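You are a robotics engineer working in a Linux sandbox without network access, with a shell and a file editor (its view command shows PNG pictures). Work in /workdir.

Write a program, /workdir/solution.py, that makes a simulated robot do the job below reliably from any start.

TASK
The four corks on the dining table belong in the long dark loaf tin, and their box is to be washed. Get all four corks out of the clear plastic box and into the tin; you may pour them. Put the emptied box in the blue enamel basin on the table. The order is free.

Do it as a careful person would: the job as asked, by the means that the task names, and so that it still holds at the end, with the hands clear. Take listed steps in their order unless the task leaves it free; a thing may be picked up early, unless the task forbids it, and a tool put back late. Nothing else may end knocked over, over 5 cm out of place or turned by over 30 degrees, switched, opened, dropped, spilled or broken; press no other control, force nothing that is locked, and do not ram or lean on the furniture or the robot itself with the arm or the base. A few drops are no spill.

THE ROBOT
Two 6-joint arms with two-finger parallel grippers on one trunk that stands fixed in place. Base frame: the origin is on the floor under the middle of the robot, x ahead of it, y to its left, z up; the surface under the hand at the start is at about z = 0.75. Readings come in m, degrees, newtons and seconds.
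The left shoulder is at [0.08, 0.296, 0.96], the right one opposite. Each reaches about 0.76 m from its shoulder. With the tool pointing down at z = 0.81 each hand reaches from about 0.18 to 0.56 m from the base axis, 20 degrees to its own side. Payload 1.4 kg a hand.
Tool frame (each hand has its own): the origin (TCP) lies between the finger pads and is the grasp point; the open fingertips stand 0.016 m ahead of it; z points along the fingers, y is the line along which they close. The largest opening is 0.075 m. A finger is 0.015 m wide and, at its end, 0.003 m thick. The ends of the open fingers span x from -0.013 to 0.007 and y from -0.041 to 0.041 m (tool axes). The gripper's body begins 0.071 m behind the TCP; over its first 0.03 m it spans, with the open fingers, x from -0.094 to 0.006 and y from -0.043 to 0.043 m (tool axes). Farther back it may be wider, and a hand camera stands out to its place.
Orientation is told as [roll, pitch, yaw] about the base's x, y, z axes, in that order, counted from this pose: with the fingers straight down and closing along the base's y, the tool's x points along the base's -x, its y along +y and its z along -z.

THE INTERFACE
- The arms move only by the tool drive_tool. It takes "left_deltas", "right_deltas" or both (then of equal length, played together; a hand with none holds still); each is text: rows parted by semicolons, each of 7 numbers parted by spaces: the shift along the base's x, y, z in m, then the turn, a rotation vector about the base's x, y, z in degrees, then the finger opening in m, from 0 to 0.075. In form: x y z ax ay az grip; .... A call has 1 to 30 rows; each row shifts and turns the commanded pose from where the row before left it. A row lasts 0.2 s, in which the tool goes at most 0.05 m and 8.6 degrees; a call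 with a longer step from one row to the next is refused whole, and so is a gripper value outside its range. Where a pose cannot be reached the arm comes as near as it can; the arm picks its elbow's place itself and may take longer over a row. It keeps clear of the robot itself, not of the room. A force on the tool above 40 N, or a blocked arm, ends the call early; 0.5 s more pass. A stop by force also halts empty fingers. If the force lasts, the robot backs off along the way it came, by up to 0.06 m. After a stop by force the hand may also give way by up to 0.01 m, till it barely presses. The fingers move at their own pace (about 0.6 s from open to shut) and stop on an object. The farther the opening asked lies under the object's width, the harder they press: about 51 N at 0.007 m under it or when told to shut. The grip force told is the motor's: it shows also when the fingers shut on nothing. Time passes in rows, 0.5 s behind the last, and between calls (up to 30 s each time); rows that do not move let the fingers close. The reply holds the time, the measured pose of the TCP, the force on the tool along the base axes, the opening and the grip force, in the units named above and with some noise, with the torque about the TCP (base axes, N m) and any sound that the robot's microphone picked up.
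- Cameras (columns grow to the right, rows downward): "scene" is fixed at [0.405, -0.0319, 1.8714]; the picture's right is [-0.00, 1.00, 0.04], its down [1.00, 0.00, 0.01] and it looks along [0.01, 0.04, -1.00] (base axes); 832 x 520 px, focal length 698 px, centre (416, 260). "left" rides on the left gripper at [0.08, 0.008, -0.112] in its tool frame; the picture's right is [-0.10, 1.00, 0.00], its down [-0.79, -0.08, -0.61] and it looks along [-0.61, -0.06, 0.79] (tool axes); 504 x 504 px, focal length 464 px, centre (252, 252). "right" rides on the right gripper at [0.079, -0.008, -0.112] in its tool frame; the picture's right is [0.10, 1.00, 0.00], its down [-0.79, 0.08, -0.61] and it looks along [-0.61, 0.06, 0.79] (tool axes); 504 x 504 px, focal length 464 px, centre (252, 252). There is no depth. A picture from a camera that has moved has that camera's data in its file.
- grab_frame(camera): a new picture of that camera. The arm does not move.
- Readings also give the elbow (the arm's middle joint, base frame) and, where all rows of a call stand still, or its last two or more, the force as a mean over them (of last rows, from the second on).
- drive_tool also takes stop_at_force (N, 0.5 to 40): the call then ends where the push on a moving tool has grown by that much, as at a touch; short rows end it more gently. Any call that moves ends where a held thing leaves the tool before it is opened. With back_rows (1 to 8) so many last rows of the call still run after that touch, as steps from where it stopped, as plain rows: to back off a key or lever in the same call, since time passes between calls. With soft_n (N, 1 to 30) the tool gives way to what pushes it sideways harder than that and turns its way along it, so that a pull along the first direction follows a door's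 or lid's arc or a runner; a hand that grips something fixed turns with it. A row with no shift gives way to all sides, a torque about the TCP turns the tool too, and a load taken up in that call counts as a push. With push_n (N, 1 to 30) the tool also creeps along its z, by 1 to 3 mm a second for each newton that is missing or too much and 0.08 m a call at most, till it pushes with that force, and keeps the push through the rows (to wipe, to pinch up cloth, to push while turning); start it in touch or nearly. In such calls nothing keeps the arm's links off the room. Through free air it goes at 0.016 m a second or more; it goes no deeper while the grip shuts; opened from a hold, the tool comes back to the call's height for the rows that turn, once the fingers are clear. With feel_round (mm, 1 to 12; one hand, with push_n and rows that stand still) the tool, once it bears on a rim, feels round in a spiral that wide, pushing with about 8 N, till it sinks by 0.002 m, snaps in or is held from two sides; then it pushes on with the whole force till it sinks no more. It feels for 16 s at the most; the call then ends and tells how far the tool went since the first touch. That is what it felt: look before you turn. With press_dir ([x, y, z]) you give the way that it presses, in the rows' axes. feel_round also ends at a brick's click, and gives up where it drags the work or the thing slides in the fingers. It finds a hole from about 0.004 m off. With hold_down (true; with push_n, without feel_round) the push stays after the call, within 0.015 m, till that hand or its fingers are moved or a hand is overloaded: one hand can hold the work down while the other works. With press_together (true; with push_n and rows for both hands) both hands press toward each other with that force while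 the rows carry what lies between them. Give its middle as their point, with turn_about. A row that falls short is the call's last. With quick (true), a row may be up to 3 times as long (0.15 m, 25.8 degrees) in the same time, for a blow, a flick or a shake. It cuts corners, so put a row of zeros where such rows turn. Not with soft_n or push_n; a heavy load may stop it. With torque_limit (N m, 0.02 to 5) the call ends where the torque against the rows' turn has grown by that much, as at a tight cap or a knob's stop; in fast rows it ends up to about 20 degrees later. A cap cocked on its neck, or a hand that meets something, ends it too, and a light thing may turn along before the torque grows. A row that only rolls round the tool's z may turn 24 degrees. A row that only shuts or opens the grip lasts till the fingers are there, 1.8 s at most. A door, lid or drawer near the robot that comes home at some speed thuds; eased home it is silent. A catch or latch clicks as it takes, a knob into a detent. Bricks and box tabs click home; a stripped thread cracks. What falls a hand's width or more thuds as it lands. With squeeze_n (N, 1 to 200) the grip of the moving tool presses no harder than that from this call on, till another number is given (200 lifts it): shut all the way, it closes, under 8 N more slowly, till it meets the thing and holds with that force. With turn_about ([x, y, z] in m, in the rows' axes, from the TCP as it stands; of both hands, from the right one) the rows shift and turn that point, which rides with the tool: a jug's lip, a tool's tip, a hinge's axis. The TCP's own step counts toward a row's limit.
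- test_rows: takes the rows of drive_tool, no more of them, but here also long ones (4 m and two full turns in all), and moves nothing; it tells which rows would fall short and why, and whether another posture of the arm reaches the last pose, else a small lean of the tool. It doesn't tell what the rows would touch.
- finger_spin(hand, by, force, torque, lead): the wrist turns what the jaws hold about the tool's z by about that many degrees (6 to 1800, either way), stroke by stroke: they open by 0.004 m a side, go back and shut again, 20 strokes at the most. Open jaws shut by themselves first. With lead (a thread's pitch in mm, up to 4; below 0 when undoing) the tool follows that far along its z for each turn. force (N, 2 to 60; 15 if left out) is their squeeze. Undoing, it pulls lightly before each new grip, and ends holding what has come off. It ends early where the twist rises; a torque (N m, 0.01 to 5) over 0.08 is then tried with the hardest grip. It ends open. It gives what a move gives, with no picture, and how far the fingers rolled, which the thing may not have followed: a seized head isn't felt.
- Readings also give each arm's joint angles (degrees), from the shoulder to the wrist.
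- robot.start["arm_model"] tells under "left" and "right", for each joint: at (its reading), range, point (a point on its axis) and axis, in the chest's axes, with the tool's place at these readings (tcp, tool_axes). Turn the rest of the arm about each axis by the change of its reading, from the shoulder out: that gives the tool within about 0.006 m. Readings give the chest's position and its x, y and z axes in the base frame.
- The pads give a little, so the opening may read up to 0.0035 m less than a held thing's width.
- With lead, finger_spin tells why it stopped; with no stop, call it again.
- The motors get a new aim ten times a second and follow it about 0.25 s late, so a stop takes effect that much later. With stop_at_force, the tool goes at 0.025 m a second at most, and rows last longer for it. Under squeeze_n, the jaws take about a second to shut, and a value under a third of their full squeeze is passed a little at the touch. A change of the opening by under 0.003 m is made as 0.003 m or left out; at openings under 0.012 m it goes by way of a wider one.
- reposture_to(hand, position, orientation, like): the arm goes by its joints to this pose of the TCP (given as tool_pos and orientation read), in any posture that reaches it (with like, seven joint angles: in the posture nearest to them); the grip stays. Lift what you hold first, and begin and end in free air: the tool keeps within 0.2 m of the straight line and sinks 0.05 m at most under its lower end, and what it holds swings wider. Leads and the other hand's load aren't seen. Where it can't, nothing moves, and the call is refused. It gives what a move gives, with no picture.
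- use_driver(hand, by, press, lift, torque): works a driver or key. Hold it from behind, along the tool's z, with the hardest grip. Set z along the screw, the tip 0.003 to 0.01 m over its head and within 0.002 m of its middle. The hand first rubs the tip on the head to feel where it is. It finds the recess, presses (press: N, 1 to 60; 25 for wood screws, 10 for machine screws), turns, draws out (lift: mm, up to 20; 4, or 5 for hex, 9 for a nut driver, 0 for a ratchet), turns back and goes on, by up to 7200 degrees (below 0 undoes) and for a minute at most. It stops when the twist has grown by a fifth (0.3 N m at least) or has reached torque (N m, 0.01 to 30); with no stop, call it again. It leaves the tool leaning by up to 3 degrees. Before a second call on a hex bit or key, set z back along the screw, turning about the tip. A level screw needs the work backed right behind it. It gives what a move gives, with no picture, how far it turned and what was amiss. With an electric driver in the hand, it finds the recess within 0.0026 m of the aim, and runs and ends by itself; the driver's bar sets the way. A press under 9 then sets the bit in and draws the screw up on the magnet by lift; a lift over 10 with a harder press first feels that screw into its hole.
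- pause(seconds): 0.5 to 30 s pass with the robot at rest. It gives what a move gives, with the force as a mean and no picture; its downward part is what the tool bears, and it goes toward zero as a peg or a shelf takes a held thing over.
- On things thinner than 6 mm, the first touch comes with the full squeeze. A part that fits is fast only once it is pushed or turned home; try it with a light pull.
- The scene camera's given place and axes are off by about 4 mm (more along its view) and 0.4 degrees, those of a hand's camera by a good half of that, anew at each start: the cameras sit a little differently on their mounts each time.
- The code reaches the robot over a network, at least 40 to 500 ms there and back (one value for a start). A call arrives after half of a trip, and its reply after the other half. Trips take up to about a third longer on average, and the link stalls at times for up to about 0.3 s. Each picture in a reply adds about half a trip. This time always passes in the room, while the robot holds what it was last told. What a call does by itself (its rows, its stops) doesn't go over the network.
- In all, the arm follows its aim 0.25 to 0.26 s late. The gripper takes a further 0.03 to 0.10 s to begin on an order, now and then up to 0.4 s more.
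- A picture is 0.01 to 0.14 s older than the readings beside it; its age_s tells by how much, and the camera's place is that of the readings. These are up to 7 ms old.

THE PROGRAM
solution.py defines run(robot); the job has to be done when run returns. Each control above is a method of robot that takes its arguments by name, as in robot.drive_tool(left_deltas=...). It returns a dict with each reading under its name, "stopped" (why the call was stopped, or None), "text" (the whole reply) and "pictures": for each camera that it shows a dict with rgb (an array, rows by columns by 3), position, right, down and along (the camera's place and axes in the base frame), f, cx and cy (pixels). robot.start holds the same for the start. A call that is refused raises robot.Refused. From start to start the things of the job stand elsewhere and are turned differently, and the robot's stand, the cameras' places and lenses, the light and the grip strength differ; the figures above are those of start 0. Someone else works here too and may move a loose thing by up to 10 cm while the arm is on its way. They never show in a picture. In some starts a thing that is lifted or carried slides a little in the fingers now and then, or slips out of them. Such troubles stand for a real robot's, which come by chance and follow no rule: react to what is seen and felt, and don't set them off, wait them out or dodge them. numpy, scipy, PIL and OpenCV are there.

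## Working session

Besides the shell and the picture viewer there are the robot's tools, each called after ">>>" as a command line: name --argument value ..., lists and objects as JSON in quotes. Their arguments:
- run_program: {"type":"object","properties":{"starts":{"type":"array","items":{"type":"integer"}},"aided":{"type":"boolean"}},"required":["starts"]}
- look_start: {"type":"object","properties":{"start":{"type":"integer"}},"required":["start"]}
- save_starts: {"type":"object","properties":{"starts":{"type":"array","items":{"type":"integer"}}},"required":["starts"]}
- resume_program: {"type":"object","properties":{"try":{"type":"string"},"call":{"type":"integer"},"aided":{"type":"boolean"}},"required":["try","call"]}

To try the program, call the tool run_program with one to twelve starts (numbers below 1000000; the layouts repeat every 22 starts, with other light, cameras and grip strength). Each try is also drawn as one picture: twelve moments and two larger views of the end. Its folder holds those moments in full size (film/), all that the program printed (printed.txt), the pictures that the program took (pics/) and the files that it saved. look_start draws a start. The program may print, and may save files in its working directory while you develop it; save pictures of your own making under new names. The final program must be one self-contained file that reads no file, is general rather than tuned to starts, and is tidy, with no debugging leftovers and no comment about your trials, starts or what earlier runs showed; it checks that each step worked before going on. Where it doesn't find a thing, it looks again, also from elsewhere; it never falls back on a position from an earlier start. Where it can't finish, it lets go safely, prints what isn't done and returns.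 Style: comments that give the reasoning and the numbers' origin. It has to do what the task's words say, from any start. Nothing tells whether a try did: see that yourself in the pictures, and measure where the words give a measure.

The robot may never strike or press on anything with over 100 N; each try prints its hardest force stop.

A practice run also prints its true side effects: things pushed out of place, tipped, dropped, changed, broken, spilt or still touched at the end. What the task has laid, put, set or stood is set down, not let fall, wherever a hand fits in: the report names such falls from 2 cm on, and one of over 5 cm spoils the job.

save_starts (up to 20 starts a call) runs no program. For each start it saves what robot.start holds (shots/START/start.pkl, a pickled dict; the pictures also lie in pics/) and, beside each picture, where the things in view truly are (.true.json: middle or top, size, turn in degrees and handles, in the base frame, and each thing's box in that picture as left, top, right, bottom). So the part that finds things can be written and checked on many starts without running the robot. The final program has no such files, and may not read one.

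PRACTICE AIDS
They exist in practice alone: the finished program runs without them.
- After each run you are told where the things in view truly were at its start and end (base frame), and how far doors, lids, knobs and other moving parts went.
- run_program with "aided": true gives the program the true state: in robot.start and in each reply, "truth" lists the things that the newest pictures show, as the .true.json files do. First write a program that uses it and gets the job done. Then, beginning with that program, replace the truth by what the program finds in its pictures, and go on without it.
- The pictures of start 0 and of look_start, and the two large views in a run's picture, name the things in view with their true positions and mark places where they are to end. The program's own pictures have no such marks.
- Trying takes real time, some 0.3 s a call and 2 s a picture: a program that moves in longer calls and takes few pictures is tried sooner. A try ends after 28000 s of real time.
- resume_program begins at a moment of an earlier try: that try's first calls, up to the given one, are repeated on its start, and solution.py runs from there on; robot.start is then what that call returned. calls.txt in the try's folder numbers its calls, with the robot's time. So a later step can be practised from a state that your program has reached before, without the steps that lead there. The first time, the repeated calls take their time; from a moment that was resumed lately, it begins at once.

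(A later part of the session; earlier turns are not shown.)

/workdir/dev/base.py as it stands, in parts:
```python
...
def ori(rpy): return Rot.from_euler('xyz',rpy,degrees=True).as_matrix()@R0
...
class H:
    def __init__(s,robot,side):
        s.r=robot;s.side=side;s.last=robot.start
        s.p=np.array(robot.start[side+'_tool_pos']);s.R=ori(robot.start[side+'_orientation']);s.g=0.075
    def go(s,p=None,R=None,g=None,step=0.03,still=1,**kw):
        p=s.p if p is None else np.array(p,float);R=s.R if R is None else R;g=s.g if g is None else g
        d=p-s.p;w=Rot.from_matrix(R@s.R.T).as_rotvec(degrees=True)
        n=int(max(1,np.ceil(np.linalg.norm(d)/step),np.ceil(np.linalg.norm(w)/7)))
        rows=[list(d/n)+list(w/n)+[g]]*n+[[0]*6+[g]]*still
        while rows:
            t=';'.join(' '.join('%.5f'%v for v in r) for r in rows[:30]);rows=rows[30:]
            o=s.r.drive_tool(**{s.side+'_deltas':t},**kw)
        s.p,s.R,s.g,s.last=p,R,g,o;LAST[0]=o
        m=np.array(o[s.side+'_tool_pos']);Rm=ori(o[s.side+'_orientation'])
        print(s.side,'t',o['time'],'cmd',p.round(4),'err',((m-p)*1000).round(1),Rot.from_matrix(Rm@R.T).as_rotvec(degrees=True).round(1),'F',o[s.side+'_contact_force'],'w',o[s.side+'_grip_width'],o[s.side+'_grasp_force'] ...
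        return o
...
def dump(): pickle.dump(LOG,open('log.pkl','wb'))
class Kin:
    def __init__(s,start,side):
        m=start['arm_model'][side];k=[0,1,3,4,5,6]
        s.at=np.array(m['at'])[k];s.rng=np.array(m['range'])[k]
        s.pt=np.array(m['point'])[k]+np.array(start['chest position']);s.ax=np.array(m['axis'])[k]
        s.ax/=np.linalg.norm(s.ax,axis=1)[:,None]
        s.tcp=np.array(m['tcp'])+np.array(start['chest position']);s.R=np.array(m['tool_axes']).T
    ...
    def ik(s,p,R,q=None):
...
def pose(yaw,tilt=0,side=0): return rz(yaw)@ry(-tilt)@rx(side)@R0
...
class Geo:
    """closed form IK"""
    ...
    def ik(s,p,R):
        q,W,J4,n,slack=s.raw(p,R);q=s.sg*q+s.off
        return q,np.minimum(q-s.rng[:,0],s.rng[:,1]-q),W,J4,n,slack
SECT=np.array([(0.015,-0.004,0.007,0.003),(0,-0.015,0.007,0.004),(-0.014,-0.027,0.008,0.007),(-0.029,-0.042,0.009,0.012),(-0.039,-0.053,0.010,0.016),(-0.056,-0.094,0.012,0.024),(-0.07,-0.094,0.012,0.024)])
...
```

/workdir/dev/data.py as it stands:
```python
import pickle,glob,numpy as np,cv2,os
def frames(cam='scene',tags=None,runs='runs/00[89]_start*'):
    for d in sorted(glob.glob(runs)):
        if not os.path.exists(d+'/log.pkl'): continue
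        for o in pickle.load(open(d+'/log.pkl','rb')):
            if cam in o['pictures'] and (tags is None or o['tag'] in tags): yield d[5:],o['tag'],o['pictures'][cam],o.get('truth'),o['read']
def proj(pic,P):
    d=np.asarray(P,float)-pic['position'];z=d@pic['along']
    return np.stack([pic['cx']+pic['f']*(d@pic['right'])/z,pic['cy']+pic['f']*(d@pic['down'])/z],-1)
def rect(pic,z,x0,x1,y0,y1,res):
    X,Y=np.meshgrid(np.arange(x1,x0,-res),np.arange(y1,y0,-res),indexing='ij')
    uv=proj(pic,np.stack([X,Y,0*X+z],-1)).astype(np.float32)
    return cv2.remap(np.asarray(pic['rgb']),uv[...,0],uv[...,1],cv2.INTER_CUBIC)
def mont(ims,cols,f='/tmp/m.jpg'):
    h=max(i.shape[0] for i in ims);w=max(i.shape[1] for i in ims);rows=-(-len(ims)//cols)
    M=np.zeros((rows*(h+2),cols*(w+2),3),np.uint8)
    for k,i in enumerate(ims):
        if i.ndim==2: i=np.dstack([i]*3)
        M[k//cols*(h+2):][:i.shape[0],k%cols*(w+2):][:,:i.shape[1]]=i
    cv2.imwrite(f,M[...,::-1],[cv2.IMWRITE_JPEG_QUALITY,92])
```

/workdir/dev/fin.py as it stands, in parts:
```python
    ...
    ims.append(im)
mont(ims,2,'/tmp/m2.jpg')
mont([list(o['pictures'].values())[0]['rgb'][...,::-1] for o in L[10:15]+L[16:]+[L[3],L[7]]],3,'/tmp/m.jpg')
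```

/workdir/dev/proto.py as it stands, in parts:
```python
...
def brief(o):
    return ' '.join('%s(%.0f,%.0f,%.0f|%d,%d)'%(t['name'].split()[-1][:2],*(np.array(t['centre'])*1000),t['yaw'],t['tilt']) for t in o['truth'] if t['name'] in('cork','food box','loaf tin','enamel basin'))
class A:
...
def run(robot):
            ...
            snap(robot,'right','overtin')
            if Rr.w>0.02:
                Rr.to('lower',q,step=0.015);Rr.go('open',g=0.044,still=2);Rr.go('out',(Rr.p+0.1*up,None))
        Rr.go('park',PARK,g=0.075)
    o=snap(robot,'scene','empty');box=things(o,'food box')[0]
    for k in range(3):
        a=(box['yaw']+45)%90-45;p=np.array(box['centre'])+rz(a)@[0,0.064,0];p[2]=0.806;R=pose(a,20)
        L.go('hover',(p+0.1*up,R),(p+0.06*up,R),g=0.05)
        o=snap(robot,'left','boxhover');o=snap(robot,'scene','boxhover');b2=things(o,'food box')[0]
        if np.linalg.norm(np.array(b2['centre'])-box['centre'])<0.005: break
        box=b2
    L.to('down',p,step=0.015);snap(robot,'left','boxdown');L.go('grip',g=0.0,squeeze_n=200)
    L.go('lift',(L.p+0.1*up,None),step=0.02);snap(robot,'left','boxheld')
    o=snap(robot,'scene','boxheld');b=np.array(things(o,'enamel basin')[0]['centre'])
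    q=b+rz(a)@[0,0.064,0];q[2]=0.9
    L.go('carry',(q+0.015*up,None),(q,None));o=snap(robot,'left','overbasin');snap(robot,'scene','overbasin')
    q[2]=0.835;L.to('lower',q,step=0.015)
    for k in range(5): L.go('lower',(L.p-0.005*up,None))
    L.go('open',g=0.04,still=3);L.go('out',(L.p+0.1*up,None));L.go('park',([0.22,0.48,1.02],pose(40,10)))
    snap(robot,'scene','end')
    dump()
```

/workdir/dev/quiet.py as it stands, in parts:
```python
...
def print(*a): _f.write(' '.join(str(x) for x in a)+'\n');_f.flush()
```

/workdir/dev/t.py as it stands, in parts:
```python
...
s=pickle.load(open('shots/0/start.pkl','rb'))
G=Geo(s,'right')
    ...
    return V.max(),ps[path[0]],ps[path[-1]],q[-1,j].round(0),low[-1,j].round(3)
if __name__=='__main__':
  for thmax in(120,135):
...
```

View /tmp/m.jpg

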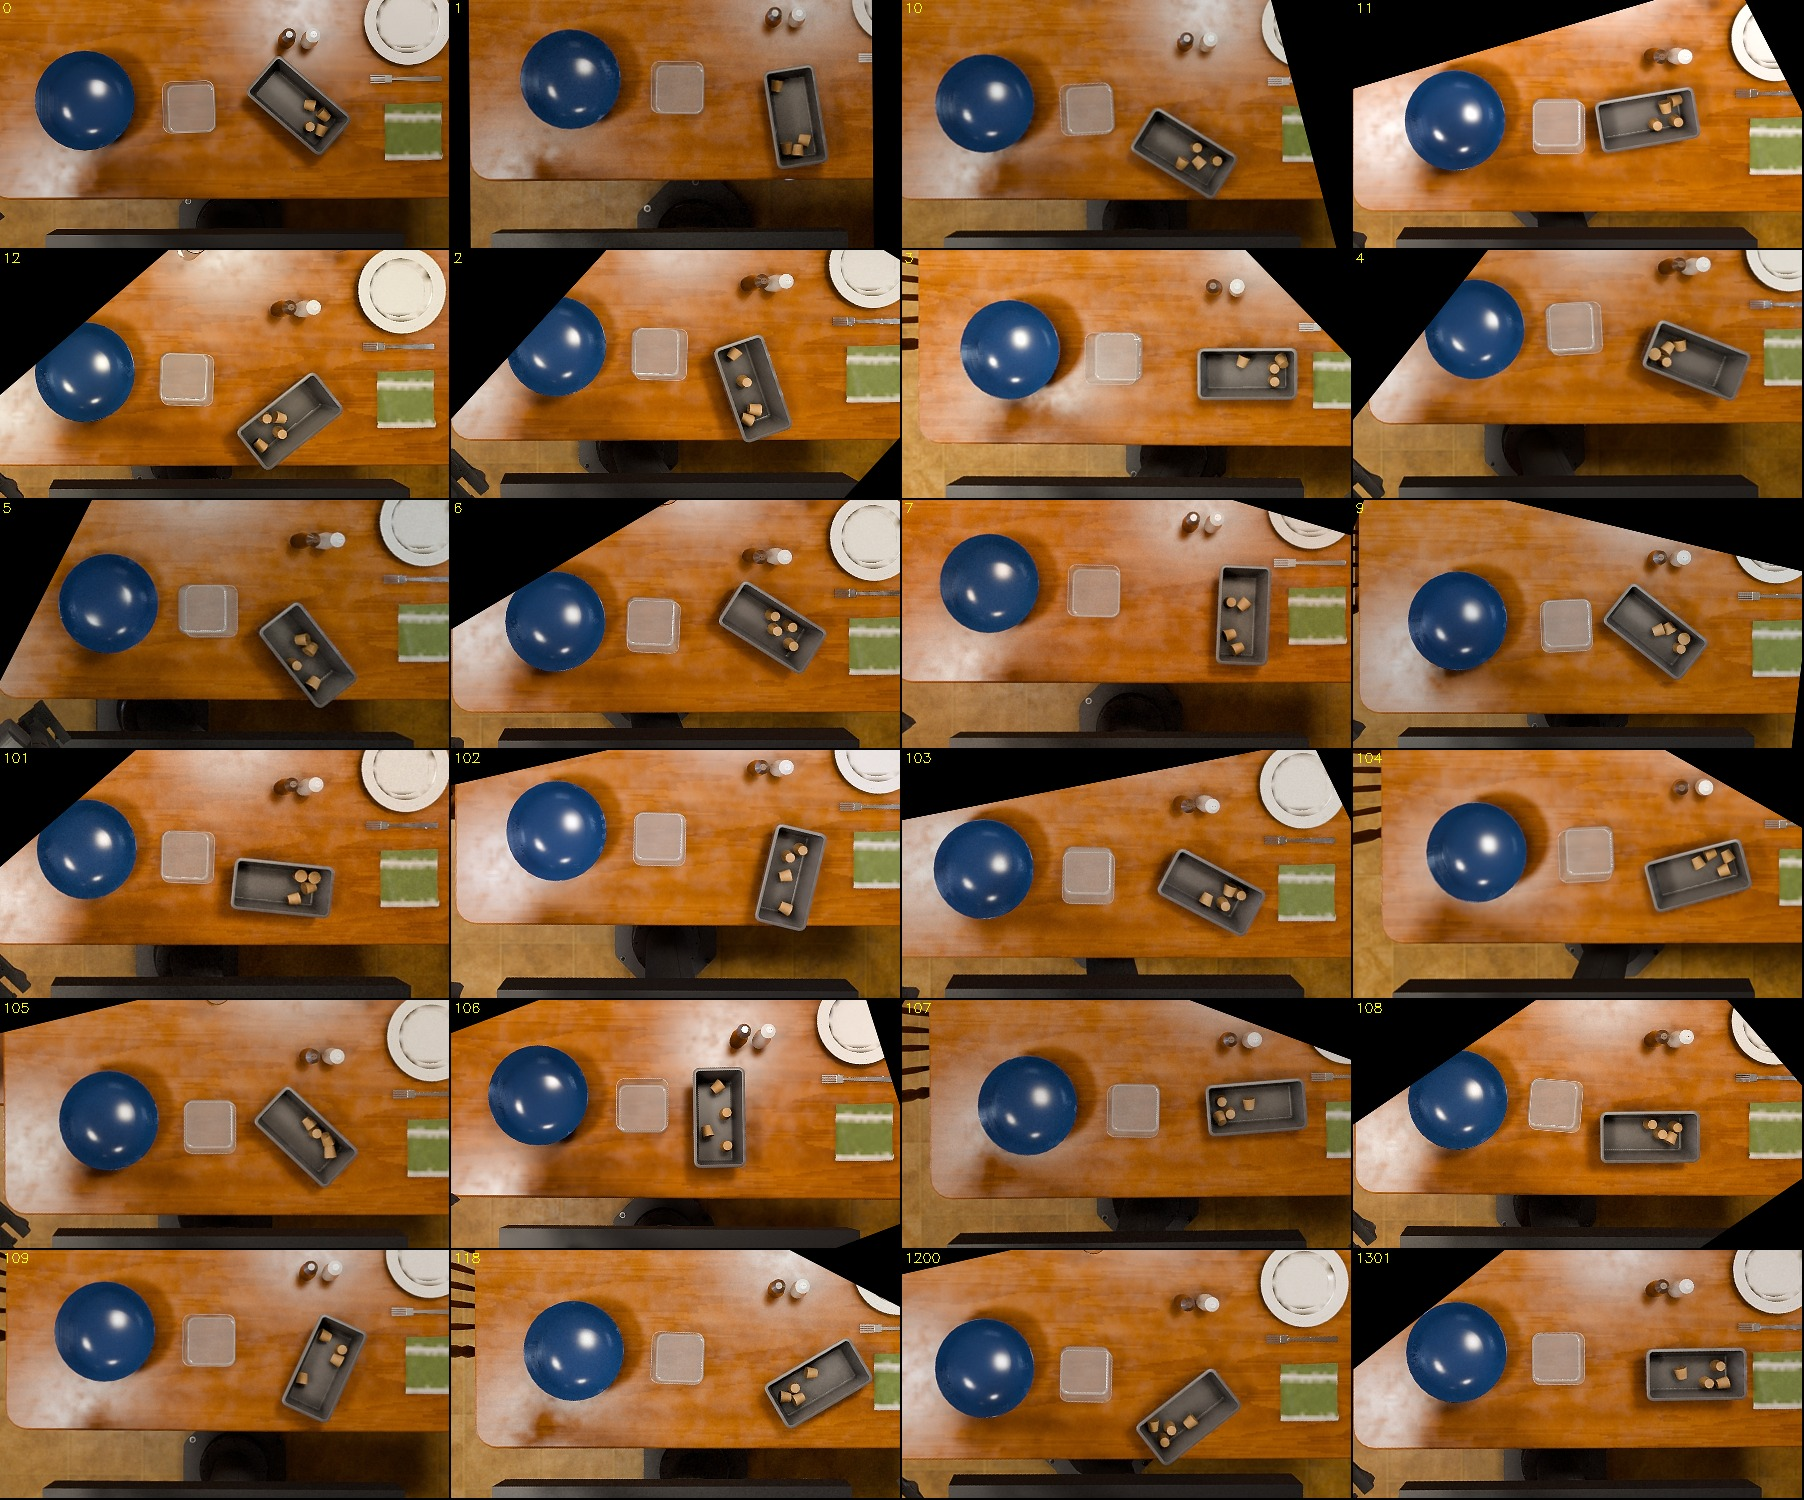

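```bash
cd /workdir; cat > dev/v2.py <<'EOF'
import sys;sys.path.insert(0,'dev')
from data import *
ims=[]
for r in ['009_start101','009_start107','008_start3','008_start11']:
  for d,tag,pic,tr,rd in frames(tags=['hover','overtin','poured','boxhover','overbasin','end'],runs='runs/'+r):
    im=rect(pic,0.82,0.2,0.70,-0.42,0.5,0.003);cv2.putText(im,d[9:]+tag,(2,12),0,0.45,(255,255,0));ims.append(im)
ims=[ims[j*6+i] for i in range(6) for j in range(4)]
mont(ims,4)
ims=[]
for r in ['009_start101','009_start107','008_start3']:
  for cam,tags in(('right',['hover','down','held','back']),('left',['boxhover','boxheld'])):
    for d,tag,pic,tr,rd in frames(cam,tags=tags,runs='runs/'+r):
      im=cv2.resize(pic['rgb'],(280,280),interpolation=cv2.INTER_AREA);cv2.putText(im,d[9:]+tag,(2,12),0,0.45,(255,255,0));ims.append(im)
mont(ims,6,'/tmp/m2.jpg')
EOF
python3 dev/v2.py
```

```text
(no output)
```

View /tmp/m.jpg

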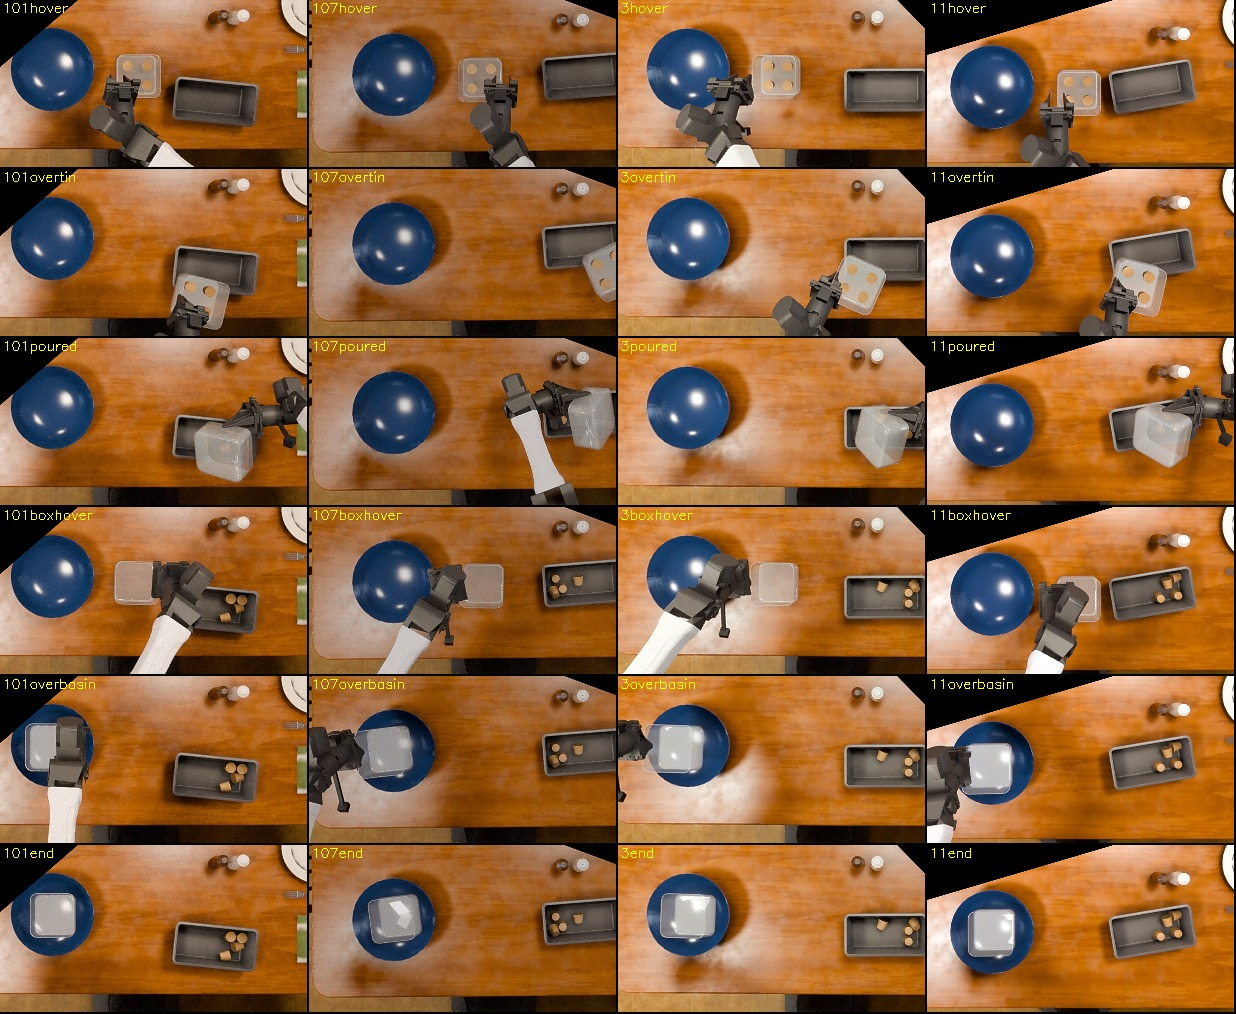

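View /tmp/m2.jpg

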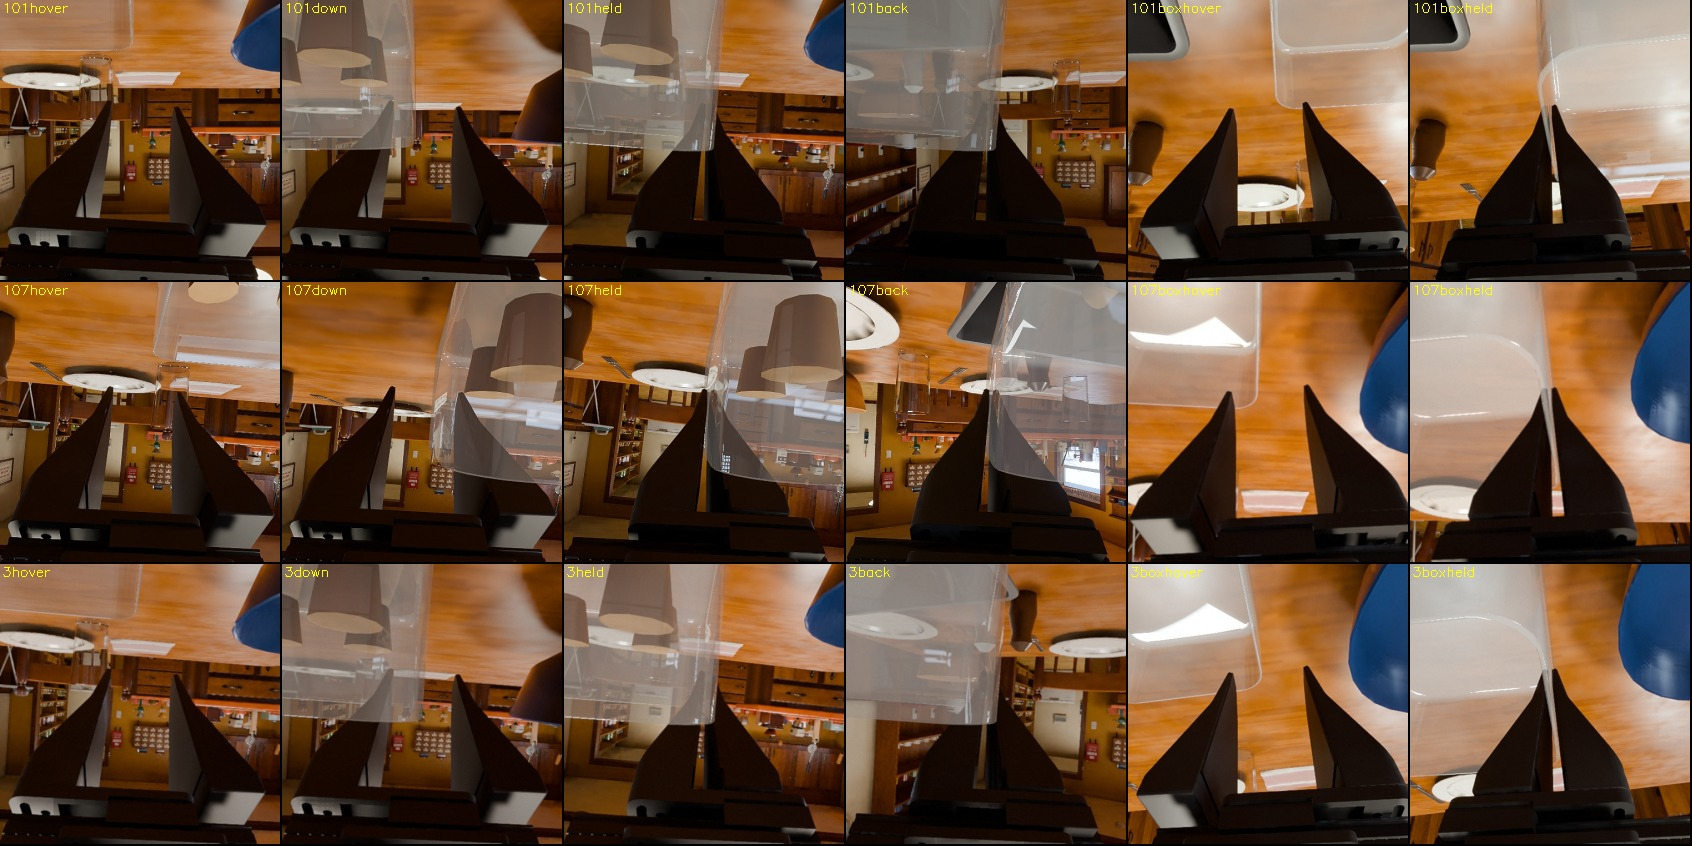

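```bash
cd /workdir; cat > dev/an2.py <<'EOF'
import sys,pickle,glob,numpy as np
sys.path.insert(0,'dev')
from base import *
HAND=np.array([[x,y,z] for x in(-.094,.012) for y in(-.06,.06) for z in(-.06,-.1)]+[[.095,y,z] for y in(-.025,.025) for z in (-.11,-.14)])
np.set_printoptions(linewidth=200,suppress=True)
st=pickle.load(open('shots/0/start.pkl','rb'));G=Geo(st,'right')
print(G.base,G.sr,G.sz,G.l1,G.l2,G.l3,G.w,G.rng.tolist(),G.sg,G.off)
for d in sorted(glob.glob('runs/00[89]_start*')):
    TR=pickle.load(open(d+'/tr.pkl','rb'));P=[x for x in TR if x[0].startswith('pour')]
    last=None
    for tag,side,p,R,o in P:
        cs=np.array([t['centre'] for t in o['truth'] if t['name']=='cork']);tin=[t for t in o['truth'] if t['name']=='loaf tin'][0];box=[t for t in o['truth'] if t['name']=='food box'][0]
        if len(cs)==4 and cs[:,2].min()>0.83: last=(tag,cs,box,R,p)
    tag,cs,box,R,p=last
    Rb=R@pose(0,52).T;dirn=Rb[:,2].copy();dirn[2]=0;dirn/=np.linalg.norm(dirn);lat=np.array([-dirn[1],dirn[0],0])
    side=np.sign((np.array(box['centre'])-p)@Rb[:,1])
    rel=cs-tin['centre'];ang=(np.degrees(np.arctan2(dirn[1],dirn[0]))-tin['yaw']+90)%180-90
    tag2,_,p,R,o=P[-1];q,m,W,J4,n,sl=G.ik(p,R)
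    print(d[14:].ljust(5),tag,'tilt',box['tilt'],'s',int(side),'ang %4.0f'%ang,'along',np.sort(rel@dirn*1000).round().astype(int),'lat',np.sort(side*rel@lat*1000).round().astype(int),'z',round(cs[:,2].min(),3),'| W %.3f J4 %.3f j5 %.3f hand %.3f'%(W[2],J4[2],(W-0.07*n)[2],(p+HAND@R.T)[:,2].min()),m.round().astype(int))
EOF
python3 dev/an2.py
```

```text
[ 0.06 -0.3 ] 0.02001124683771603 0.96 0.2640429889241523 0.25223968759891846 0.07401474822852742 [-0.04397188 -0.00005789 -0.16632972] [[-148.0, 173.0], [-88.0, 118.0], [2.0, 175.0], [-88.0, 88.0], [2.0, 178.0], [-118.0, 118.0]] [ 1.  1.  1.  1. -1. -1.] [ -0.0031006   90.00973044  13.7395305  -13.75298073  90.00029827  -0.00284918]
0     pour 110 tilt 108 s -1 ang   41 along [-71 -61 -42 -12] lat [-19  -2  24  38] z 0.866 | W 0.928 J4 0.990 j5 0.889 hand 0.842 [138  73  78  84  11  13]
1     pour 119 tilt 117 s -1 ang   81 along [-42 -39 -38 -37] lat [-28  -1  22  31] z 0.875 | W 0.928 J4 0.995 j5 0.958 hand 0.842 [120  61  69  12  10  74]
10    pour 110 tilt 107 s -1 ang   62 along [-74 -72 -69 -64] lat [-26  -1  28  43] z 0.86 | W 0.928 J4 0.993 j5 0.962 hand 0.842 [144  70  85  17  11  78]
11    pour 119 tilt 117 s -1 ang    8 along [-56 -43 -42 -42] lat [-25   3  23  38] z 0.869 | W 0.928 J4 1.000 j5 0.946 hand 0.842 [140  62  71  22   9  63]
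12    pour 110 tilt 107 s 1 ang  -15 along [-71 -64 -64 -60] lat [-24   3  27  41] z 0.857 | W 0.928 J4 0.986 j5 0.973 hand 0.842 [111  74  75  13  12  88]Traceback (most recent call last):
  File "/workdir/dev/an2.py", line 14, in <module>
    tag,cs,box,R,p=last
    ^^^^^^^^^^^^^^
TypeError: cannot unpack non-iterable NoneType object
```

```bash
cd /workdir; sed -i 's/if len(cs)==4 and cs\[:,2\].min()>0.83/if len(cs)>=2 and cs[:,2].min()>0.83/; s/    tag,cs,box,R,p=last/    if last is None: continue\n    tag,cs,box,R,p=last/' dev/an2.py; python3 dev/an2.py | tail -19
```

```text
2     pour 119 tilt 117 s -1 ang  -89 along [-40 -36 -31] lat [-24   2  36] z 0.89 | W 0.928 J4 0.994 j5 0.961 hand 0.842 [137  69  86  18  10  76]
3     pour 110 tilt 109 s -1 ang    5 along [-72 -64 -64 -61] lat [-22   5  27  42] z 0.867 | W 0.928 J4 0.994 j5 0.961 hand 0.842 [122  62  73  10  11  77]
4     pour 110 tilt 107 s 1 ang   16 along [-66 -60 -56] lat [-38  -9  19] z 0.881 | W 0.928 J4 0.998 j5 0.953 hand 0.842 [149  59  65  14  10  69]
5     pour 110 tilt 109 s 1 ang   67 along [-66 -56 -56 -55] lat [-25   3  25  39] z 0.869 | W 0.928 J4 0.991 j5 0.966 hand 0.842 [124  72  80  17  11  81]
6     pour 119 tilt 120 s -1 ang   42 along [-46 -33 -32 -28] lat [ 1 14 29 41] z 0.861 | W 0.928 J4 0.995 j5 0.959 hand 0.842 [130  64  76  14  10  75]
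7     pour 119 tilt 118 s 1 ang  -87 along [-54 -46 -41 -39] lat [-21   5  21  33] z 0.876 | W 0.928 J4 0.997 j5 0.954 hand 0.842 [146  58  64  13  10  70]
9     pour 110 tilt 106 s -1 ang   58 along [-55 -50 -49 -45] lat [-23   1  10  33] z 0.882 | W 0.928 J4 0.993 j5 0.962 hand 0.842 [137  63  75  11  11  77]
101   pour 110 tilt 110 s -1 ang   36 along [-80 -75 -72 -70] lat [-32  -4  25  38] z 0.868 | W 0.928 J4 0.994 j5 0.961 hand 0.842 [147  63  74  11  11  77]
102   pour 110 tilt 110 s -1 ang  -70 along [-25 -24 -20 -19] lat [-2 10 23 35] z 0.858 | W 0.928 J4 0.996 j5 0.956 hand 0.842 [123  66  79  18  10  72]
103   pour 119 tilt 118 s -1 ang   43 along [ 0  7  8 15] lat [-24   3  26  38] z 0.839 | W 0.928 J4 0.993 j5 0.963 hand 0.842 [132  71  83  18  11  78]
104   pour 102 tilt 99 s -1 ang  -10 along [-63 -61 -58 -57] lat [-23   2   9  30] z 0.873 | W 0.928 J4 0.997 j5 0.956 hand 0.842 [121  65  78  18  10  71]
105   pour 110 tilt 107 s -1 ang   66 along [-73 -70 -69 -63] lat [-31  -3  26  40] z 0.86 | W 0.928 J4 0.994 j5 0.960 hand 0.842 [137  67  81  16  10  76]
106   pour 119 tilt 118 s -1 ang  -79 along [-19 -19 -14 -11] lat [-25  -2  24  35] z 0.865 | W 0.928 J4 0.991 j5 0.891 hand 0.842 [150  74  77  83  11  15]
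107   pour 110 tilt 109 s 1 ang  -12 along [-57 -48 -48 -47] lat [-34  -7  19  32] z 0.878 | W 0.928 J4 0.999 j5 0.948 hand 0.842 [152  55  58  14  10  65]
108   pour 119 tilt 116 s -1 ang   19 along [-71 -68 -62 -60] lat [-9 13 28 40] z 0.866 | W 0.928 J4 0.993 j5 0.962 hand 0.842 [140  65  78  13  11  77]
109   pour 119 tilt 117 s -1 ang  -56 along [-55 -55 -46 -45] lat [-8 12 27 39] z 0.868 | W 0.928 J4 0.996 j5 0.956 hand 0.842 [131  58  65  11  10  72]
118   pour 102 tilt 96 s 1 ang  -48 along [-66 -66 -64 -61] lat [-30  -7  12  29] z 0.868 | W 0.928 J4 0.994 j5 0.960 hand 0.842 [155  67  82  16  10  76]
1200  pour 110 tilt 107 s 1 ang  -15 along [-72 -69 -67 -62] lat [-29  -1  27  42] z 0.854 | W 0.928 J4 0.986 j5 0.973 hand 0.842 [111  74  75  13  12  88]
1301  pour 119 tilt 118 s -1 ang    2 along [-59 -53 -49] lat [ 2 17 44] z 0.878 | W 0.928 J4 0.994 j5 0.961 hand 0.842 [122  62  73  10  11  77]
```

```bash
mkdir -p /workdir/src; cd /workdir; cat > src/a_head.py <<'EOF'
"""Pour the four corks from the clear box into the loaf tin, then stand the box in the basin.

The box leaves no room for a finger between a cork and its wall, so one hand pinches a wall
and pours over a corner. The tin and the basin lie on opposite sides, each in reach of one arm
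only, so the box is stood on the table in between and taken up by the other hand.
Lengths are in metres and angles in degrees, in the base frame unless said otherwise.
"""
from collections import namedtuple

import cv2
import numpy as np
from scipy.spatial.transform import Rotation

UP = np.array([0.0, 0.0, 1.0])
TABLE = 0.75
HEIGHT = 0.07                   # box, tin and basin are all this high
RIM = TABLE + HEIGHT
CORKS = 4
CORK_RADIUS, CORK_HEIGHT = 0.016, 0.028

# A vessel seen from above is a rounded rectangle: half its sides, its corner radius, the turn
# after which it looks the same, and how far down its walls are upright (the basin is a bowl).
Shape = namedtuple("Shape", "name half corner symmetry wall")
BOX = Shape("box", (0.065, 0.065), 0.018, 90, HEIGHT)
TIN = Shape("tin", (0.125, 0.065), 0.012, 180, HEIGHT)
BASIN = Shape("basin", (0.124, 0.124), 0.124, 0, 0.0)
Place = namedtuple("Place", "shape at yaw")     # at: the middle of the rim


class Failed(Exception):
    """The job cannot go on; the message says why."""


# ---------------------------------------------------------------------------- geometry

def turn(axis, angle):
    """Rotation matrices about a base axis (or any unit vector), for one angle or an array."""
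    axis = np.eye(3)["xyz".index(axis)] if isinstance(axis, str) else axis
    vectors = np.radians(angle)[..., None] * axis
    return Rotation.from_rotvec(vectors.reshape(-1, 3)).as_matrix().reshape(vectors.shape + (3,))


def wrap(angle, period=360):
    return (angle + period / 2) % period - period / 2


def grid(*axes):
    """All combinations of the given values, one a row."""
    return np.stack(np.meshgrid(*axes, indexing="ij"), -1).reshape(-1, len(axes))


def outside_by(place, points):
    """How far points lie outside a vessel's outline, seen from above (below 0: inside)."""
    local = np.abs((points - place.at) @ turn("z", place.yaw))[..., :2]
    over = local - place.shape.half + place.shape.corner
    return (np.linalg.norm(np.maximum(over, 0), axis=-1) + np.minimum(over.max(-1), 0)
            - place.shape.corner)


def outline(shape, spacing):
    """Points round the rim in the vessel's own axes, and the outward normal at each."""
    inner = np.array([*shape.half, 0]) - shape.corner * np.array([1, 1, 0])
    steps = int(np.ceil(shape.corner * np.pi / 2 / 0.001))
    normals = turn("z", (np.arange(4 * steps + 1) + 0.5) * 90 / steps)[..., 0]
    points = inner * np.sign(normals) + shape.corner * normals
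    along = np.r_[0, np.linalg.norm(np.diff(points, axis=0), axis=1).cumsum()]
    at = np.linspace(0, along[-1], round(along[-1] / spacing), endpoint=False)
    return [np.stack([np.interp(at, along, c) for c in v.T], -1) for v in (points, normals)]

EOF
cat > dev/vis0.py <<'EOF'
import sys;sys.path.insert(0,'dev')
exec(open('src/a_head.py').read())
from base import Geo,ori,SECT
class View:
    def __init__(s,pic,parts=()):
        s.rgb=np.asarray(pic['rgb'],np.float32);s.eye=np.array(pic['position']);s.axes=np.array([pic['right'],pic['down'],pic['along']]);s.f=pic['f'];s.c=np.array([pic['cx'],pic['cy']])
        hid=np.zeros(s.rgb.shape[:2],np.uint8)
        for p in parts: cv2.fillConvexPoly(hid,cv2.convexHull(s.project(p).astype(np.int32)),1)
        s.hid=hid>0;s.cache={}
    def project(s,P):
        d=(P-s.eye)@s.axes.T
        return (s.c+s.f*d[...,:2]/np.maximum(d[...,2:],0.01)).astype(np.float32)
    def sample(s,im,P):
        uv=s.project(P);sh=uv.shape[:-1];uv=uv.reshape(-1,sh[-1],2)
        return np.concatenate([cv2.remap(im,uv[i:i+30000],None,cv2.INTER_LINEAR,borderValue=np.nan) for i in range(0,len(uv),30000)]).reshape(sh)
    def feature(s,shape,blur):
        k=(shape.name,blur)
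        if k not in s.cache:
            px=s.f/np.linalg.norm(s.eye-[0.45,0,RIM])
            r,g,b=cv2.GaussianBlur(s.rgb,(0,0),max(0.5,blur*px)).transpose(2,0,1)
            F={'box':lambda:np.log(b+40)/0.12,'tin':lambda:-np.log(np.maximum(r-0.6*b,0)+30)/0.25,'basin':lambda:np.clip((b-r)/(b+r+20),-0.1,0.4)/0.15}[shape.name]()
            F=F.astype(np.float32);F[s.hid]=np.nan;s.cache[k]=F
        return s.cache[k]
    def edges(s,shape,at,R,gap,spacing):
        P,N=outline(shape,spacing)
        P=at[:,None]+P@R.swapaxes(-1,-2);N=N@R.swapaxes(-1,-2)
        near=((s.eye-P)*N).sum(-1)>0
        P=P-near[...,None]*shape.wall*R[:,None,:,2]
        F=s.feature(shape,gap/3)
        return np.tanh(s.sample(F,P-gap*N)-s.sample(F,P+gap*N))
    def score(s,shape,H,gap,spacing,z=RIM):
        e=s.edges(shape,np.c_[H[:,:2],np.full(len(H),z)],turn('z',H[:,2]),gap,spacing)
        seen=np.isfinite(e).mean(-1)
        return np.nan_to_num(e).mean(-1)/(0.75*seen+0.25),seen
    def find(s,shape,n=8):
        yaws=np.arange(0,max(shape.symmetry,1),10.)
        H=grid(np.arange(0.2,0.72,0.01),np.arange(-0.55,0.55,0.01),yaws)
        sc=np.concatenate([s.score(shape,h,0.009,0.02)[0] for h in np.array_split(H,len(yaws))]);out=[]
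        for i in range(n):
            h=H[sc.argmax()];sc[np.linalg.norm(H[:,:2]-h[:2],axis=1)<0.025]=-1
            for step,gap in((0.004,0.005),(0.002,0.003),(0.001,0.0025)):
                k=np.arange(-2,3)*step;C=h+grid(k,k,k*600*(shape.symmetry>0));v,seen=s.score(shape,C,gap,0.006);j=v.argmax();h=C[j]
            out.append((v[j],seen[j],h))
        return sorted(out,key=lambda a:-a[0])
CUBE=grid([-1,1],[-1,1],[-1,1])/3**.5;BALL=np.r_[CUBE,np.eye(3),-np.eye(3)]
def parts(G,rd,side):
    p=np.array(rd[side+'_tool_pos']);R=ori(rd[side+'_orientation']);g=rd[side+'_grip_width']
    q,m,W,J4,n,sl=G.ik(p,R);E=np.array(rd[side+'_elbow']);S=np.array([*G.base,G.sz])
    T=lambda a:p+np.array(a)@R.T
    caps=[(S,E,.06),(E,J4,.055),(J4,W,.06),(W+.03*n,W-.07*n,.055),(W,T([-.04,0,-.1]),.06),(T([0,0,-.12]),T([.085,0,-.125]),.035)]
    out=[np.r_[a+r*BALL,b+r*BALL] for a,b,r in caps]
    out.append(T(grid([-.1,.02],[-.07,.07],[-.055,-.11])))
    for sg in(-1,1): out.append((T([[0,sg*g/2,.016],[-.09,sg*(g/2+.012),-.06],[.012,sg*(g/2+.012),-.06]])[:,None]+.017*BALL).reshape(-1,3))
    return out
if __name__=='__main__':
    import pickle,time
    from data import *
    st=pickle.load(open('shots/0/start.pkl','rb'));G={s:Geo(st,s) for s in('left','right')}
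    NAME={'box':'food box','tin':'loaf tin','basin':'enamel basin'};res=[]
    for d,tag,pic,tr,rd in frames(tags=['survey','hover','empty','boxhover','overtin','overbasin','end']):
        v=View(pic,parts(G['left'],rd,'left')+parts(G['right'],rd,'right'))
        for sh in {'survey':(BOX,TIN,BASIN),'hover':(BOX,),'empty':(BOX,TIN),'boxhover':(BOX,),'overtin':(TIN,),'overbasin':(BASIN,),'end':(BOX,BASIN)}[tag]:
            t=[t for t in tr if t['name']==NAME[sh.name]]
            if not t: print('no truth',d,tag,sh.name);continue
            t=t[0];t0=time.time();o=v.find(sh);e=(o[0][2][:2]-t['centre'][:2])*1000
            alt=[a[0] for a in o if np.linalg.norm(a[2][:2]-t['centre'][:2])>0.03]
            res.append((sh.name,tag,d,o[0][0],o[0][1],e[0],e[1],wrap(o[0][2][2]-t['yaw'],sh.symmetry or 1),max(alt or [0]),time.time()-t0))
    pickle.dump(res,open('/tmp/res.pkl','wb'))
    for key in sorted({r[:2] for r in res}):
        A=np.array([r[3:] for r in res if r[:2]==key]);ok=np.hypot(A[:,2],A[:,3])<25
        print(key,len(A),'bad',(~ok).sum(),'score min %.2f med %.2f seen min %.2f | err sd %.1f %.1f max %.1f yaw max %.1f | alt max %.2f t %.2f'%(A[ok,0].min(),np.median(A[:,0]),A[ok,1].min(),A[ok,2].std(),A[ok,3].std(),np.hypot(A[ok,2],A[ok,3]).max(),abs(A[ok,4]).max(),A[:,5].max(),A[:,6].mean()))
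    for r in res:
        if np.hypot(r[5],r[6])>25: print(r[:3],np.round(r[3:],2))
EOF
time python3 dev/vis0.py
```

```text
('basin', 'end') 24 bad 0 score min 0.88 med 0.99 seen min 0.68 | err sd 5.6 5.8 max 13.9 yaw max 0.0 | alt max 0.22 t 0.09
('basin', 'overbasin') 24 bad 0 score min 0.60 med 0.83 seen min 0.28 | err sd 5.6 5.9 max 14.3 yaw max 0.0 | alt max 0.22 t 0.08
('basin', 'survey') 24 bad 0 score min 0.89 med 0.99 seen min 0.68 | err sd 5.7 5.7 max 13.9 yaw max 0.0 | alt max 0.22 t 0.09
('box', 'boxhover') 26 bad 9 score min 0.72 med 0.84 seen min 0.39 | err sd 4.6 5.7 max 12.2 yaw max 4.2 | alt max 0.83 t 0.19
('box', 'empty') 24 bad 0 score min 0.83 med 1.00 seen min 1.00 | err sd 5.7 6.1 max 16.4 yaw max 1.8 | alt max 0.83 t 0.19
('box', 'end') 24 bad 0 score min 0.67 med 0.94 seen min 0.88 | err sd 7.8 8.3 max 24.0 yaw max 3.0 | alt max 0.83 t 0.20
('box', 'hover') 24 bad 0 score min 0.82 med 0.89 seen min 0.55 | err sd 5.6 5.9 max 15.3 yaw max 4.0 | alt max 0.84 t 0.19
('box', 'survey') 24 bad 0 score min 0.82 med 1.00 seen min 1.00 | err sd 5.5 6.1 max 15.6 yaw max 1.8 | alt max 0.84 t 0.20
('tin', 'empty') 24 bad 0 score min 0.47 med 0.68 seen min 1.00 | err sd 5.7 7.8 max 24.2 yaw max 3.2 | alt max 0.67 t 0.55
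('tin', 'overtin') 24 bad 1 score min 0.35 med 0.59 seen min 0.73 | err sd 7.7 5.9 max 23.3 yaw max 7.0 | alt max 0.56 t 0.56
('tin', 'survey') 24 bad 1 score min 0.46 med 0.68 seen min 1.00 | err sd 5.4 7.9 max 24.2 yaw max 2.2 | alt max 0.68 t 0.56
('box', 'boxhover', '008_start0') [ 6.7e-01  1.0e+00 -7.1e+01 -5.7e+02 -8.0e-01  6.7e-01  1.9e-01]
('box', 'boxhover', '008_start10') [   0.8     0.95  -83.   -184.    -36.6     0.8     0.19]
('box', 'boxhover', '008_start2') [ 6.4e-01  1.0e+00 -3.9e+01 -5.8e+02  2.8e+00  6.4e-01  1.9e-01]
('tin', 'overtin', '008_start4') [  0.56   0.99 -11.   -28.    -0.8    0.56   0.59]
('box', 'boxhover', '008_start5') [ 5.70e-01  1.00e+00 -7.20e+01 -5.57e+02 -8.20e+00  5.70e-01  1.70e-01]
('box', 'boxhover', '008_start9') [ 8.30e-01  6.60e-01 -6.00e+01 -5.56e+02 -4.60e+00  8.30e-01  2.00e-01]
('tin', 'survey', '009_start101') [  0.61   1.     0.   -32.     0.     0.61   0.56]
('box', 'boxhover', '009_start106') [   0.69    0.95  -81.   -205.      1.2     0.69    0.21]
('box', 'boxhover', '009_start108') [ 7.40e-01  1.00e+00 -8.10e+01 -2.93e+02  6.20e+00  7.40e-01  1.80e-01]
('box', 'boxhover', '009_start109') [ 8.20e-01  1.00e+00 -1.98e+02 -2.81e+02 -2.50e+01  8.20e-01  1.80e-01]
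('box', 'boxhover', '009_start1301') [ 7.60e-01  1.00e+00 -4.10e+01 -4.07e+02 -3.00e+00  7.60e-01  1.80e-01]
real	1m10.729s
user	1m7.282s
sys	0m6.432s
```

```bash
cd /workdir; cat > dev/v3.py <<'EOF'
import sys;sys.path.insert(0,'dev')
from vis0 import *
from data import *
for d,tag,pic,tr,rd in frames(tags=['empty']):
    v=View(pic);s=d[9:].ljust(5)
    b=v.find(BASIN,2)[0][2][:2]-[t for t in tr if t['name']=='enamel basin'][0]['centre'][:2]
    for sh,n in((BOX,'food box'),(TIN,'loaf tin')):
        t=[t for t in tr if t['name']==n][0];P,N=outline(sh,0.006);R=turn('z',t['yaw']);P=P@R.T+[*(t['centre'][:2]+b),RIM];N=N@R.T
        near=((v.eye-P)*N).sum(-1)>0;Q=P-near[:,None]*0.07*UP
        f=lambda X:np.median([v.sample(np.ascontiguousarray(v.rgb[...,c]),X[None])[0] for c in range(3)],1).astype(int)
        s+=' | out %-13s in %-13s mid %-13s'%(f(Q+.008*N),f(P-.003*N) if sh is TIN else f(Q-.006*N),f(P-.04*N))
    print(s)
EOF
python3 dev/v3.py
```

```text
0     | out [144  81  19] in [149 106  80] mid [151 123 105] | out [124  65  10] in [118 108  98] mid [69 58 50]   
1     | out [142  81  24] in [144 113  88] mid [146 120 102] | out [107  57   6] in [117 100  94] mid [76 65 46]   
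10    | out [150  87  28] in [141 102  76] mid [155 130 113] | out [122  64   2] in [114  92  84] mid [63 57 48]   
11    | out [181  98  11] in [189 147 118] mid [192 160 142] | out [169  90   4] in [147 132 122] mid [107  95  80]
12    | out [178 101  20] in [176 138 105] mid [182 152 127] | out [165  88   2] in [133 116 103] mid [72 62 51]   
2     | out [179 102  28] in [175 140 111] mid [181 151 130] | out [158  83   1] in [140 128 117] mid [63 54 45]   
3     | out [198 132  77] in [185 153 129] mid [198 174 157] | out [156  86   8] in [143 116 102] mid [93 83 70]   
4     | out [177 103  32] in [167 134 108] mid [177 149 131] | out [147  78   2] in [133  97  69] mid [79 69 60]   
5     | out [138  79  18] in [133 106  87] mid [141 122 109] | out [119  62   0] in [100  92  86] mid [62 54 45]   
6     | out [163  90   9] in [160 130 101] mid [168 138 120] | out [141  73   1] in [119  99  91] mid [74 63 55]   
7     | out [174  99  37] in [177 125  94] mid [176 140 118] | out [144  74   5] in [136 102  87] mid [79 66 54]   
9     | out [152  89  30] in [151 126 107] mid [159 138 125] | out [145  81   6] in [126 101  81] mid [77 70 64]   
101   | out [167  93  25] in [174 135 104] mid [175 142 121] | out [131  66   1] in [139 116 106] mid [88 76 62]   
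102   | out [184 109  39] in [185 149 127] mid [186 157 142] | out [158  83   3] in [124 111 105] mid [71 61 53]   
103   | out [160  87  16] in [158 124 102] mid [165 141 125] | out [139  72   1] in [125 104  94] mid [76 67 60]   
104   | out [179 106  46] in [169 133 106] mid [179 149 131] | out [142  73   1] in [135 114  98] mid [83 74 64]   
105   | out [154  83  15] in [158 127 103] mid [161 133 115] | out [140  72   2] in [123 107  98] mid [77 68 59]   
106   | out [175 102  38] in [161 123 102] mid [179 146 126] | out [143  79  28] in [130 114 106] mid [86 76 67]   
107   | out [150  86  29] in [152 122  99] mid [151 126 111] | out [119  63   4] in [96 55 36]    mid [88 77 68]   
108   | out [179 101  29] in [185 150 114] mid [184 152 131] | out [138  71   1] in [141 107  93] mid [83 72 61]   
109   | out [162  94  32] in [160 118  92] mid [163 135 118] | out [143  79  13] in [106  92  82] mid [70 61 51]   
118   | out [178 109  47] in [176 149 130] mid [179 153 137] | out [152  84   9] in [136 124 117] mid [84 73 64]   
1200  | out [155  84   6] in [154 119  96] mid [164 135 118] | out [143  74   1] in [128  94  84] mid [68 59 50]   
1301  | out [166  95  32] in [170 138 115] mid [170 142 126] | out [126  66   5] in [95 77 67]    mid [83 73 64]   
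```

```bash
cd /workdir; python3 - <<'EOF'
s=open('dev/vis0.py').read()
s=s.replace("s.hid=hid>0;s.cache={}","""s.hid=hid>0;s.cache={}
        r,g,b=s.rgb.transpose(2,0,1);s.rgb*=165/np.median(r[(r>2*b)&(r>1.3*g)&(r>60)])""")
s=s.replace("""            F={'box':lambda:np.log(b+40)/0.12,'tin':lambda:-np.log(np.maximum(r-0.6*b,0)+30)/0.25,'basin':lambda:np.clip((b-r)/(b+r+20),-0.1,0.4)/0.15}[shape.name]()
            F=F.astype(np.float32);F[s.hid]=np.nan;s.cache[k]=F""","""            w=(r-b)/(r+b+10)
            if shape is BOX: F=np.log(b+40)/0.12;M=(r>115)&(r>g+4)&(w<0.5)
            elif shape is TIN: F=-np.clip(w,0.25,0.7)/0.15;M=(r<125)&(abs(w-.1)<0.3)
            else: F=np.clip(-w,-0.1,0.4)/0.15;M=w<0
            F=np.array([F,M],np.float32);F[:,s.hid]=np.nan;s.cache[k]=F""")
s=s.replace("""        P=at[:,None]+P@R""","""        I=at[:,None]+(0.6*P[::2]-HEIGHT/2*UP)@R.swapaxes(-1,-2)
        P=at[:,None]+P@R""")
s=s.replace("""        F=s.feature(shape,gap/3)
        return np.tanh(s.sample(F,P-gap*N)-s.sample(F,P+gap*N))""","""        F,M=s.feature(shape,gap/3)
        return np.tanh(s.sample(F,P-gap*N)-s.sample(F,P+gap*N)),s.sample(M,I)""")
s=s.replace("e=s.edges(","e,m=s.edges(").replace("return np.nan_to_num(e).mean(-1)/(0.75*seen+0.25),seen","return np.nan_to_num(e).mean(-1)/(0.75*seen+0.25)*np.minimum(1,(np.nansum(m,-1)+.5)/(np.isfinite(m).sum(-1)+1)/0.6),seen")
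s=s.replace("'end':(BOX,BASIN)","'end':(BASIN,)")
s=s.replace("print(r[:3],np.round(r[3:],2))","print(r[:3],['%.2f'%x for x in r[3:]])")
open('dev/vis0.py','w').write(s)
EOF
time python3 dev/vis0.py
```

```text
('basin', 'end') 24 bad 0 score min 0.64 med 0.99 seen min 0.68 | err sd 5.6 5.7 max 13.9 yaw max 0.0 | alt max 0.18 t 0.11
('basin', 'overbasin') 24 bad 0 score min 0.44 med 0.81 seen min 0.28 | err sd 5.5 5.9 max 13.3 yaw max 0.0 | alt max 0.18 t 0.11
('basin', 'survey') 24 bad 0 score min 0.89 med 0.99 seen min 0.68 | err sd 5.7 5.7 max 13.9 yaw max 0.0 | alt max 0.18 t 0.11
('box', 'boxhover') 26 bad 3 score min 0.53 med 0.83 seen min 0.30 | err sd 4.6 6.6 max 22.0 yaw max 24.8 | alt max 0.61 t 0.25
('box', 'empty') 24 bad 0 score min 0.82 med 1.00 seen min 1.00 | err sd 5.7 6.1 max 16.4 yaw max 1.8 | alt max 0.61 t 0.24
('box', 'hover') 24 bad 0 score min 0.82 med 0.89 seen min 0.55 | err sd 5.6 5.6 max 15.3 yaw max 4.0 | alt max 0.61 t 0.24
('box', 'survey') 24 bad 0 score min 0.82 med 1.00 seen min 1.00 | err sd 5.5 6.1 max 15.6 yaw max 1.8 | alt max 0.59 t 0.25
('tin', 'empty') 24 bad 1 score min 0.50 med 0.76 seen min 1.00 | err sd 5.5 8.8 max 22.0 yaw max 1.4 | alt max 0.63 t 0.65
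('tin', 'overtin') 24 bad 3 score min 0.49 med 0.57 seen min 0.76 | err sd 5.0 8.5 max 21.0 yaw max 1.4 | alt max 0.61 t 0.65
('tin', 'survey') 24 bad 1 score min 0.50 med 0.76 seen min 1.00 | err sd 5.5 8.8 max 22.0 yaw max 1.4 | alt max 0.63 t 0.64
('box', 'boxhover', '008_start10') ['0.45', '0.46', '-246.00', '68.00', '0.40', '0.45', '0.25']
('tin', 'overtin', '008_start12') ['0.57', '1.00', '-20.00', '-19.00', '0.80', '0.37', '0.59']
('tin', 'survey', '008_start2') ['0.48', '1.00', '5.00', '-26.00', '-0.20', '0.31', '0.62']
('tin', 'empty', '008_start2') ['0.48', '1.00', '5.00', '-26.00', '-0.20', '0.31', '0.66']
('box', 'boxhover', '008_start2') ['0.45', '0.63', '248.00', '-540.00', '2.60', '0.45', '0.24']
('tin', 'overtin', '008_start5') ['0.51', '1.00', '-17.00', '-39.00', '0.80', '0.51', '0.61']
('box', 'boxhover', '008_start5') ['0.42', '1.00', '-244.00', '294.00', '1.60', '0.42', '0.24']
('tin', 'overtin', '009_start106') ['0.39', '0.61', '-29.00', '-457.00', '-88.60', '0.39', '0.66']
real	1m19.850s
user	1m19.212s
sys	0m4.070s
```

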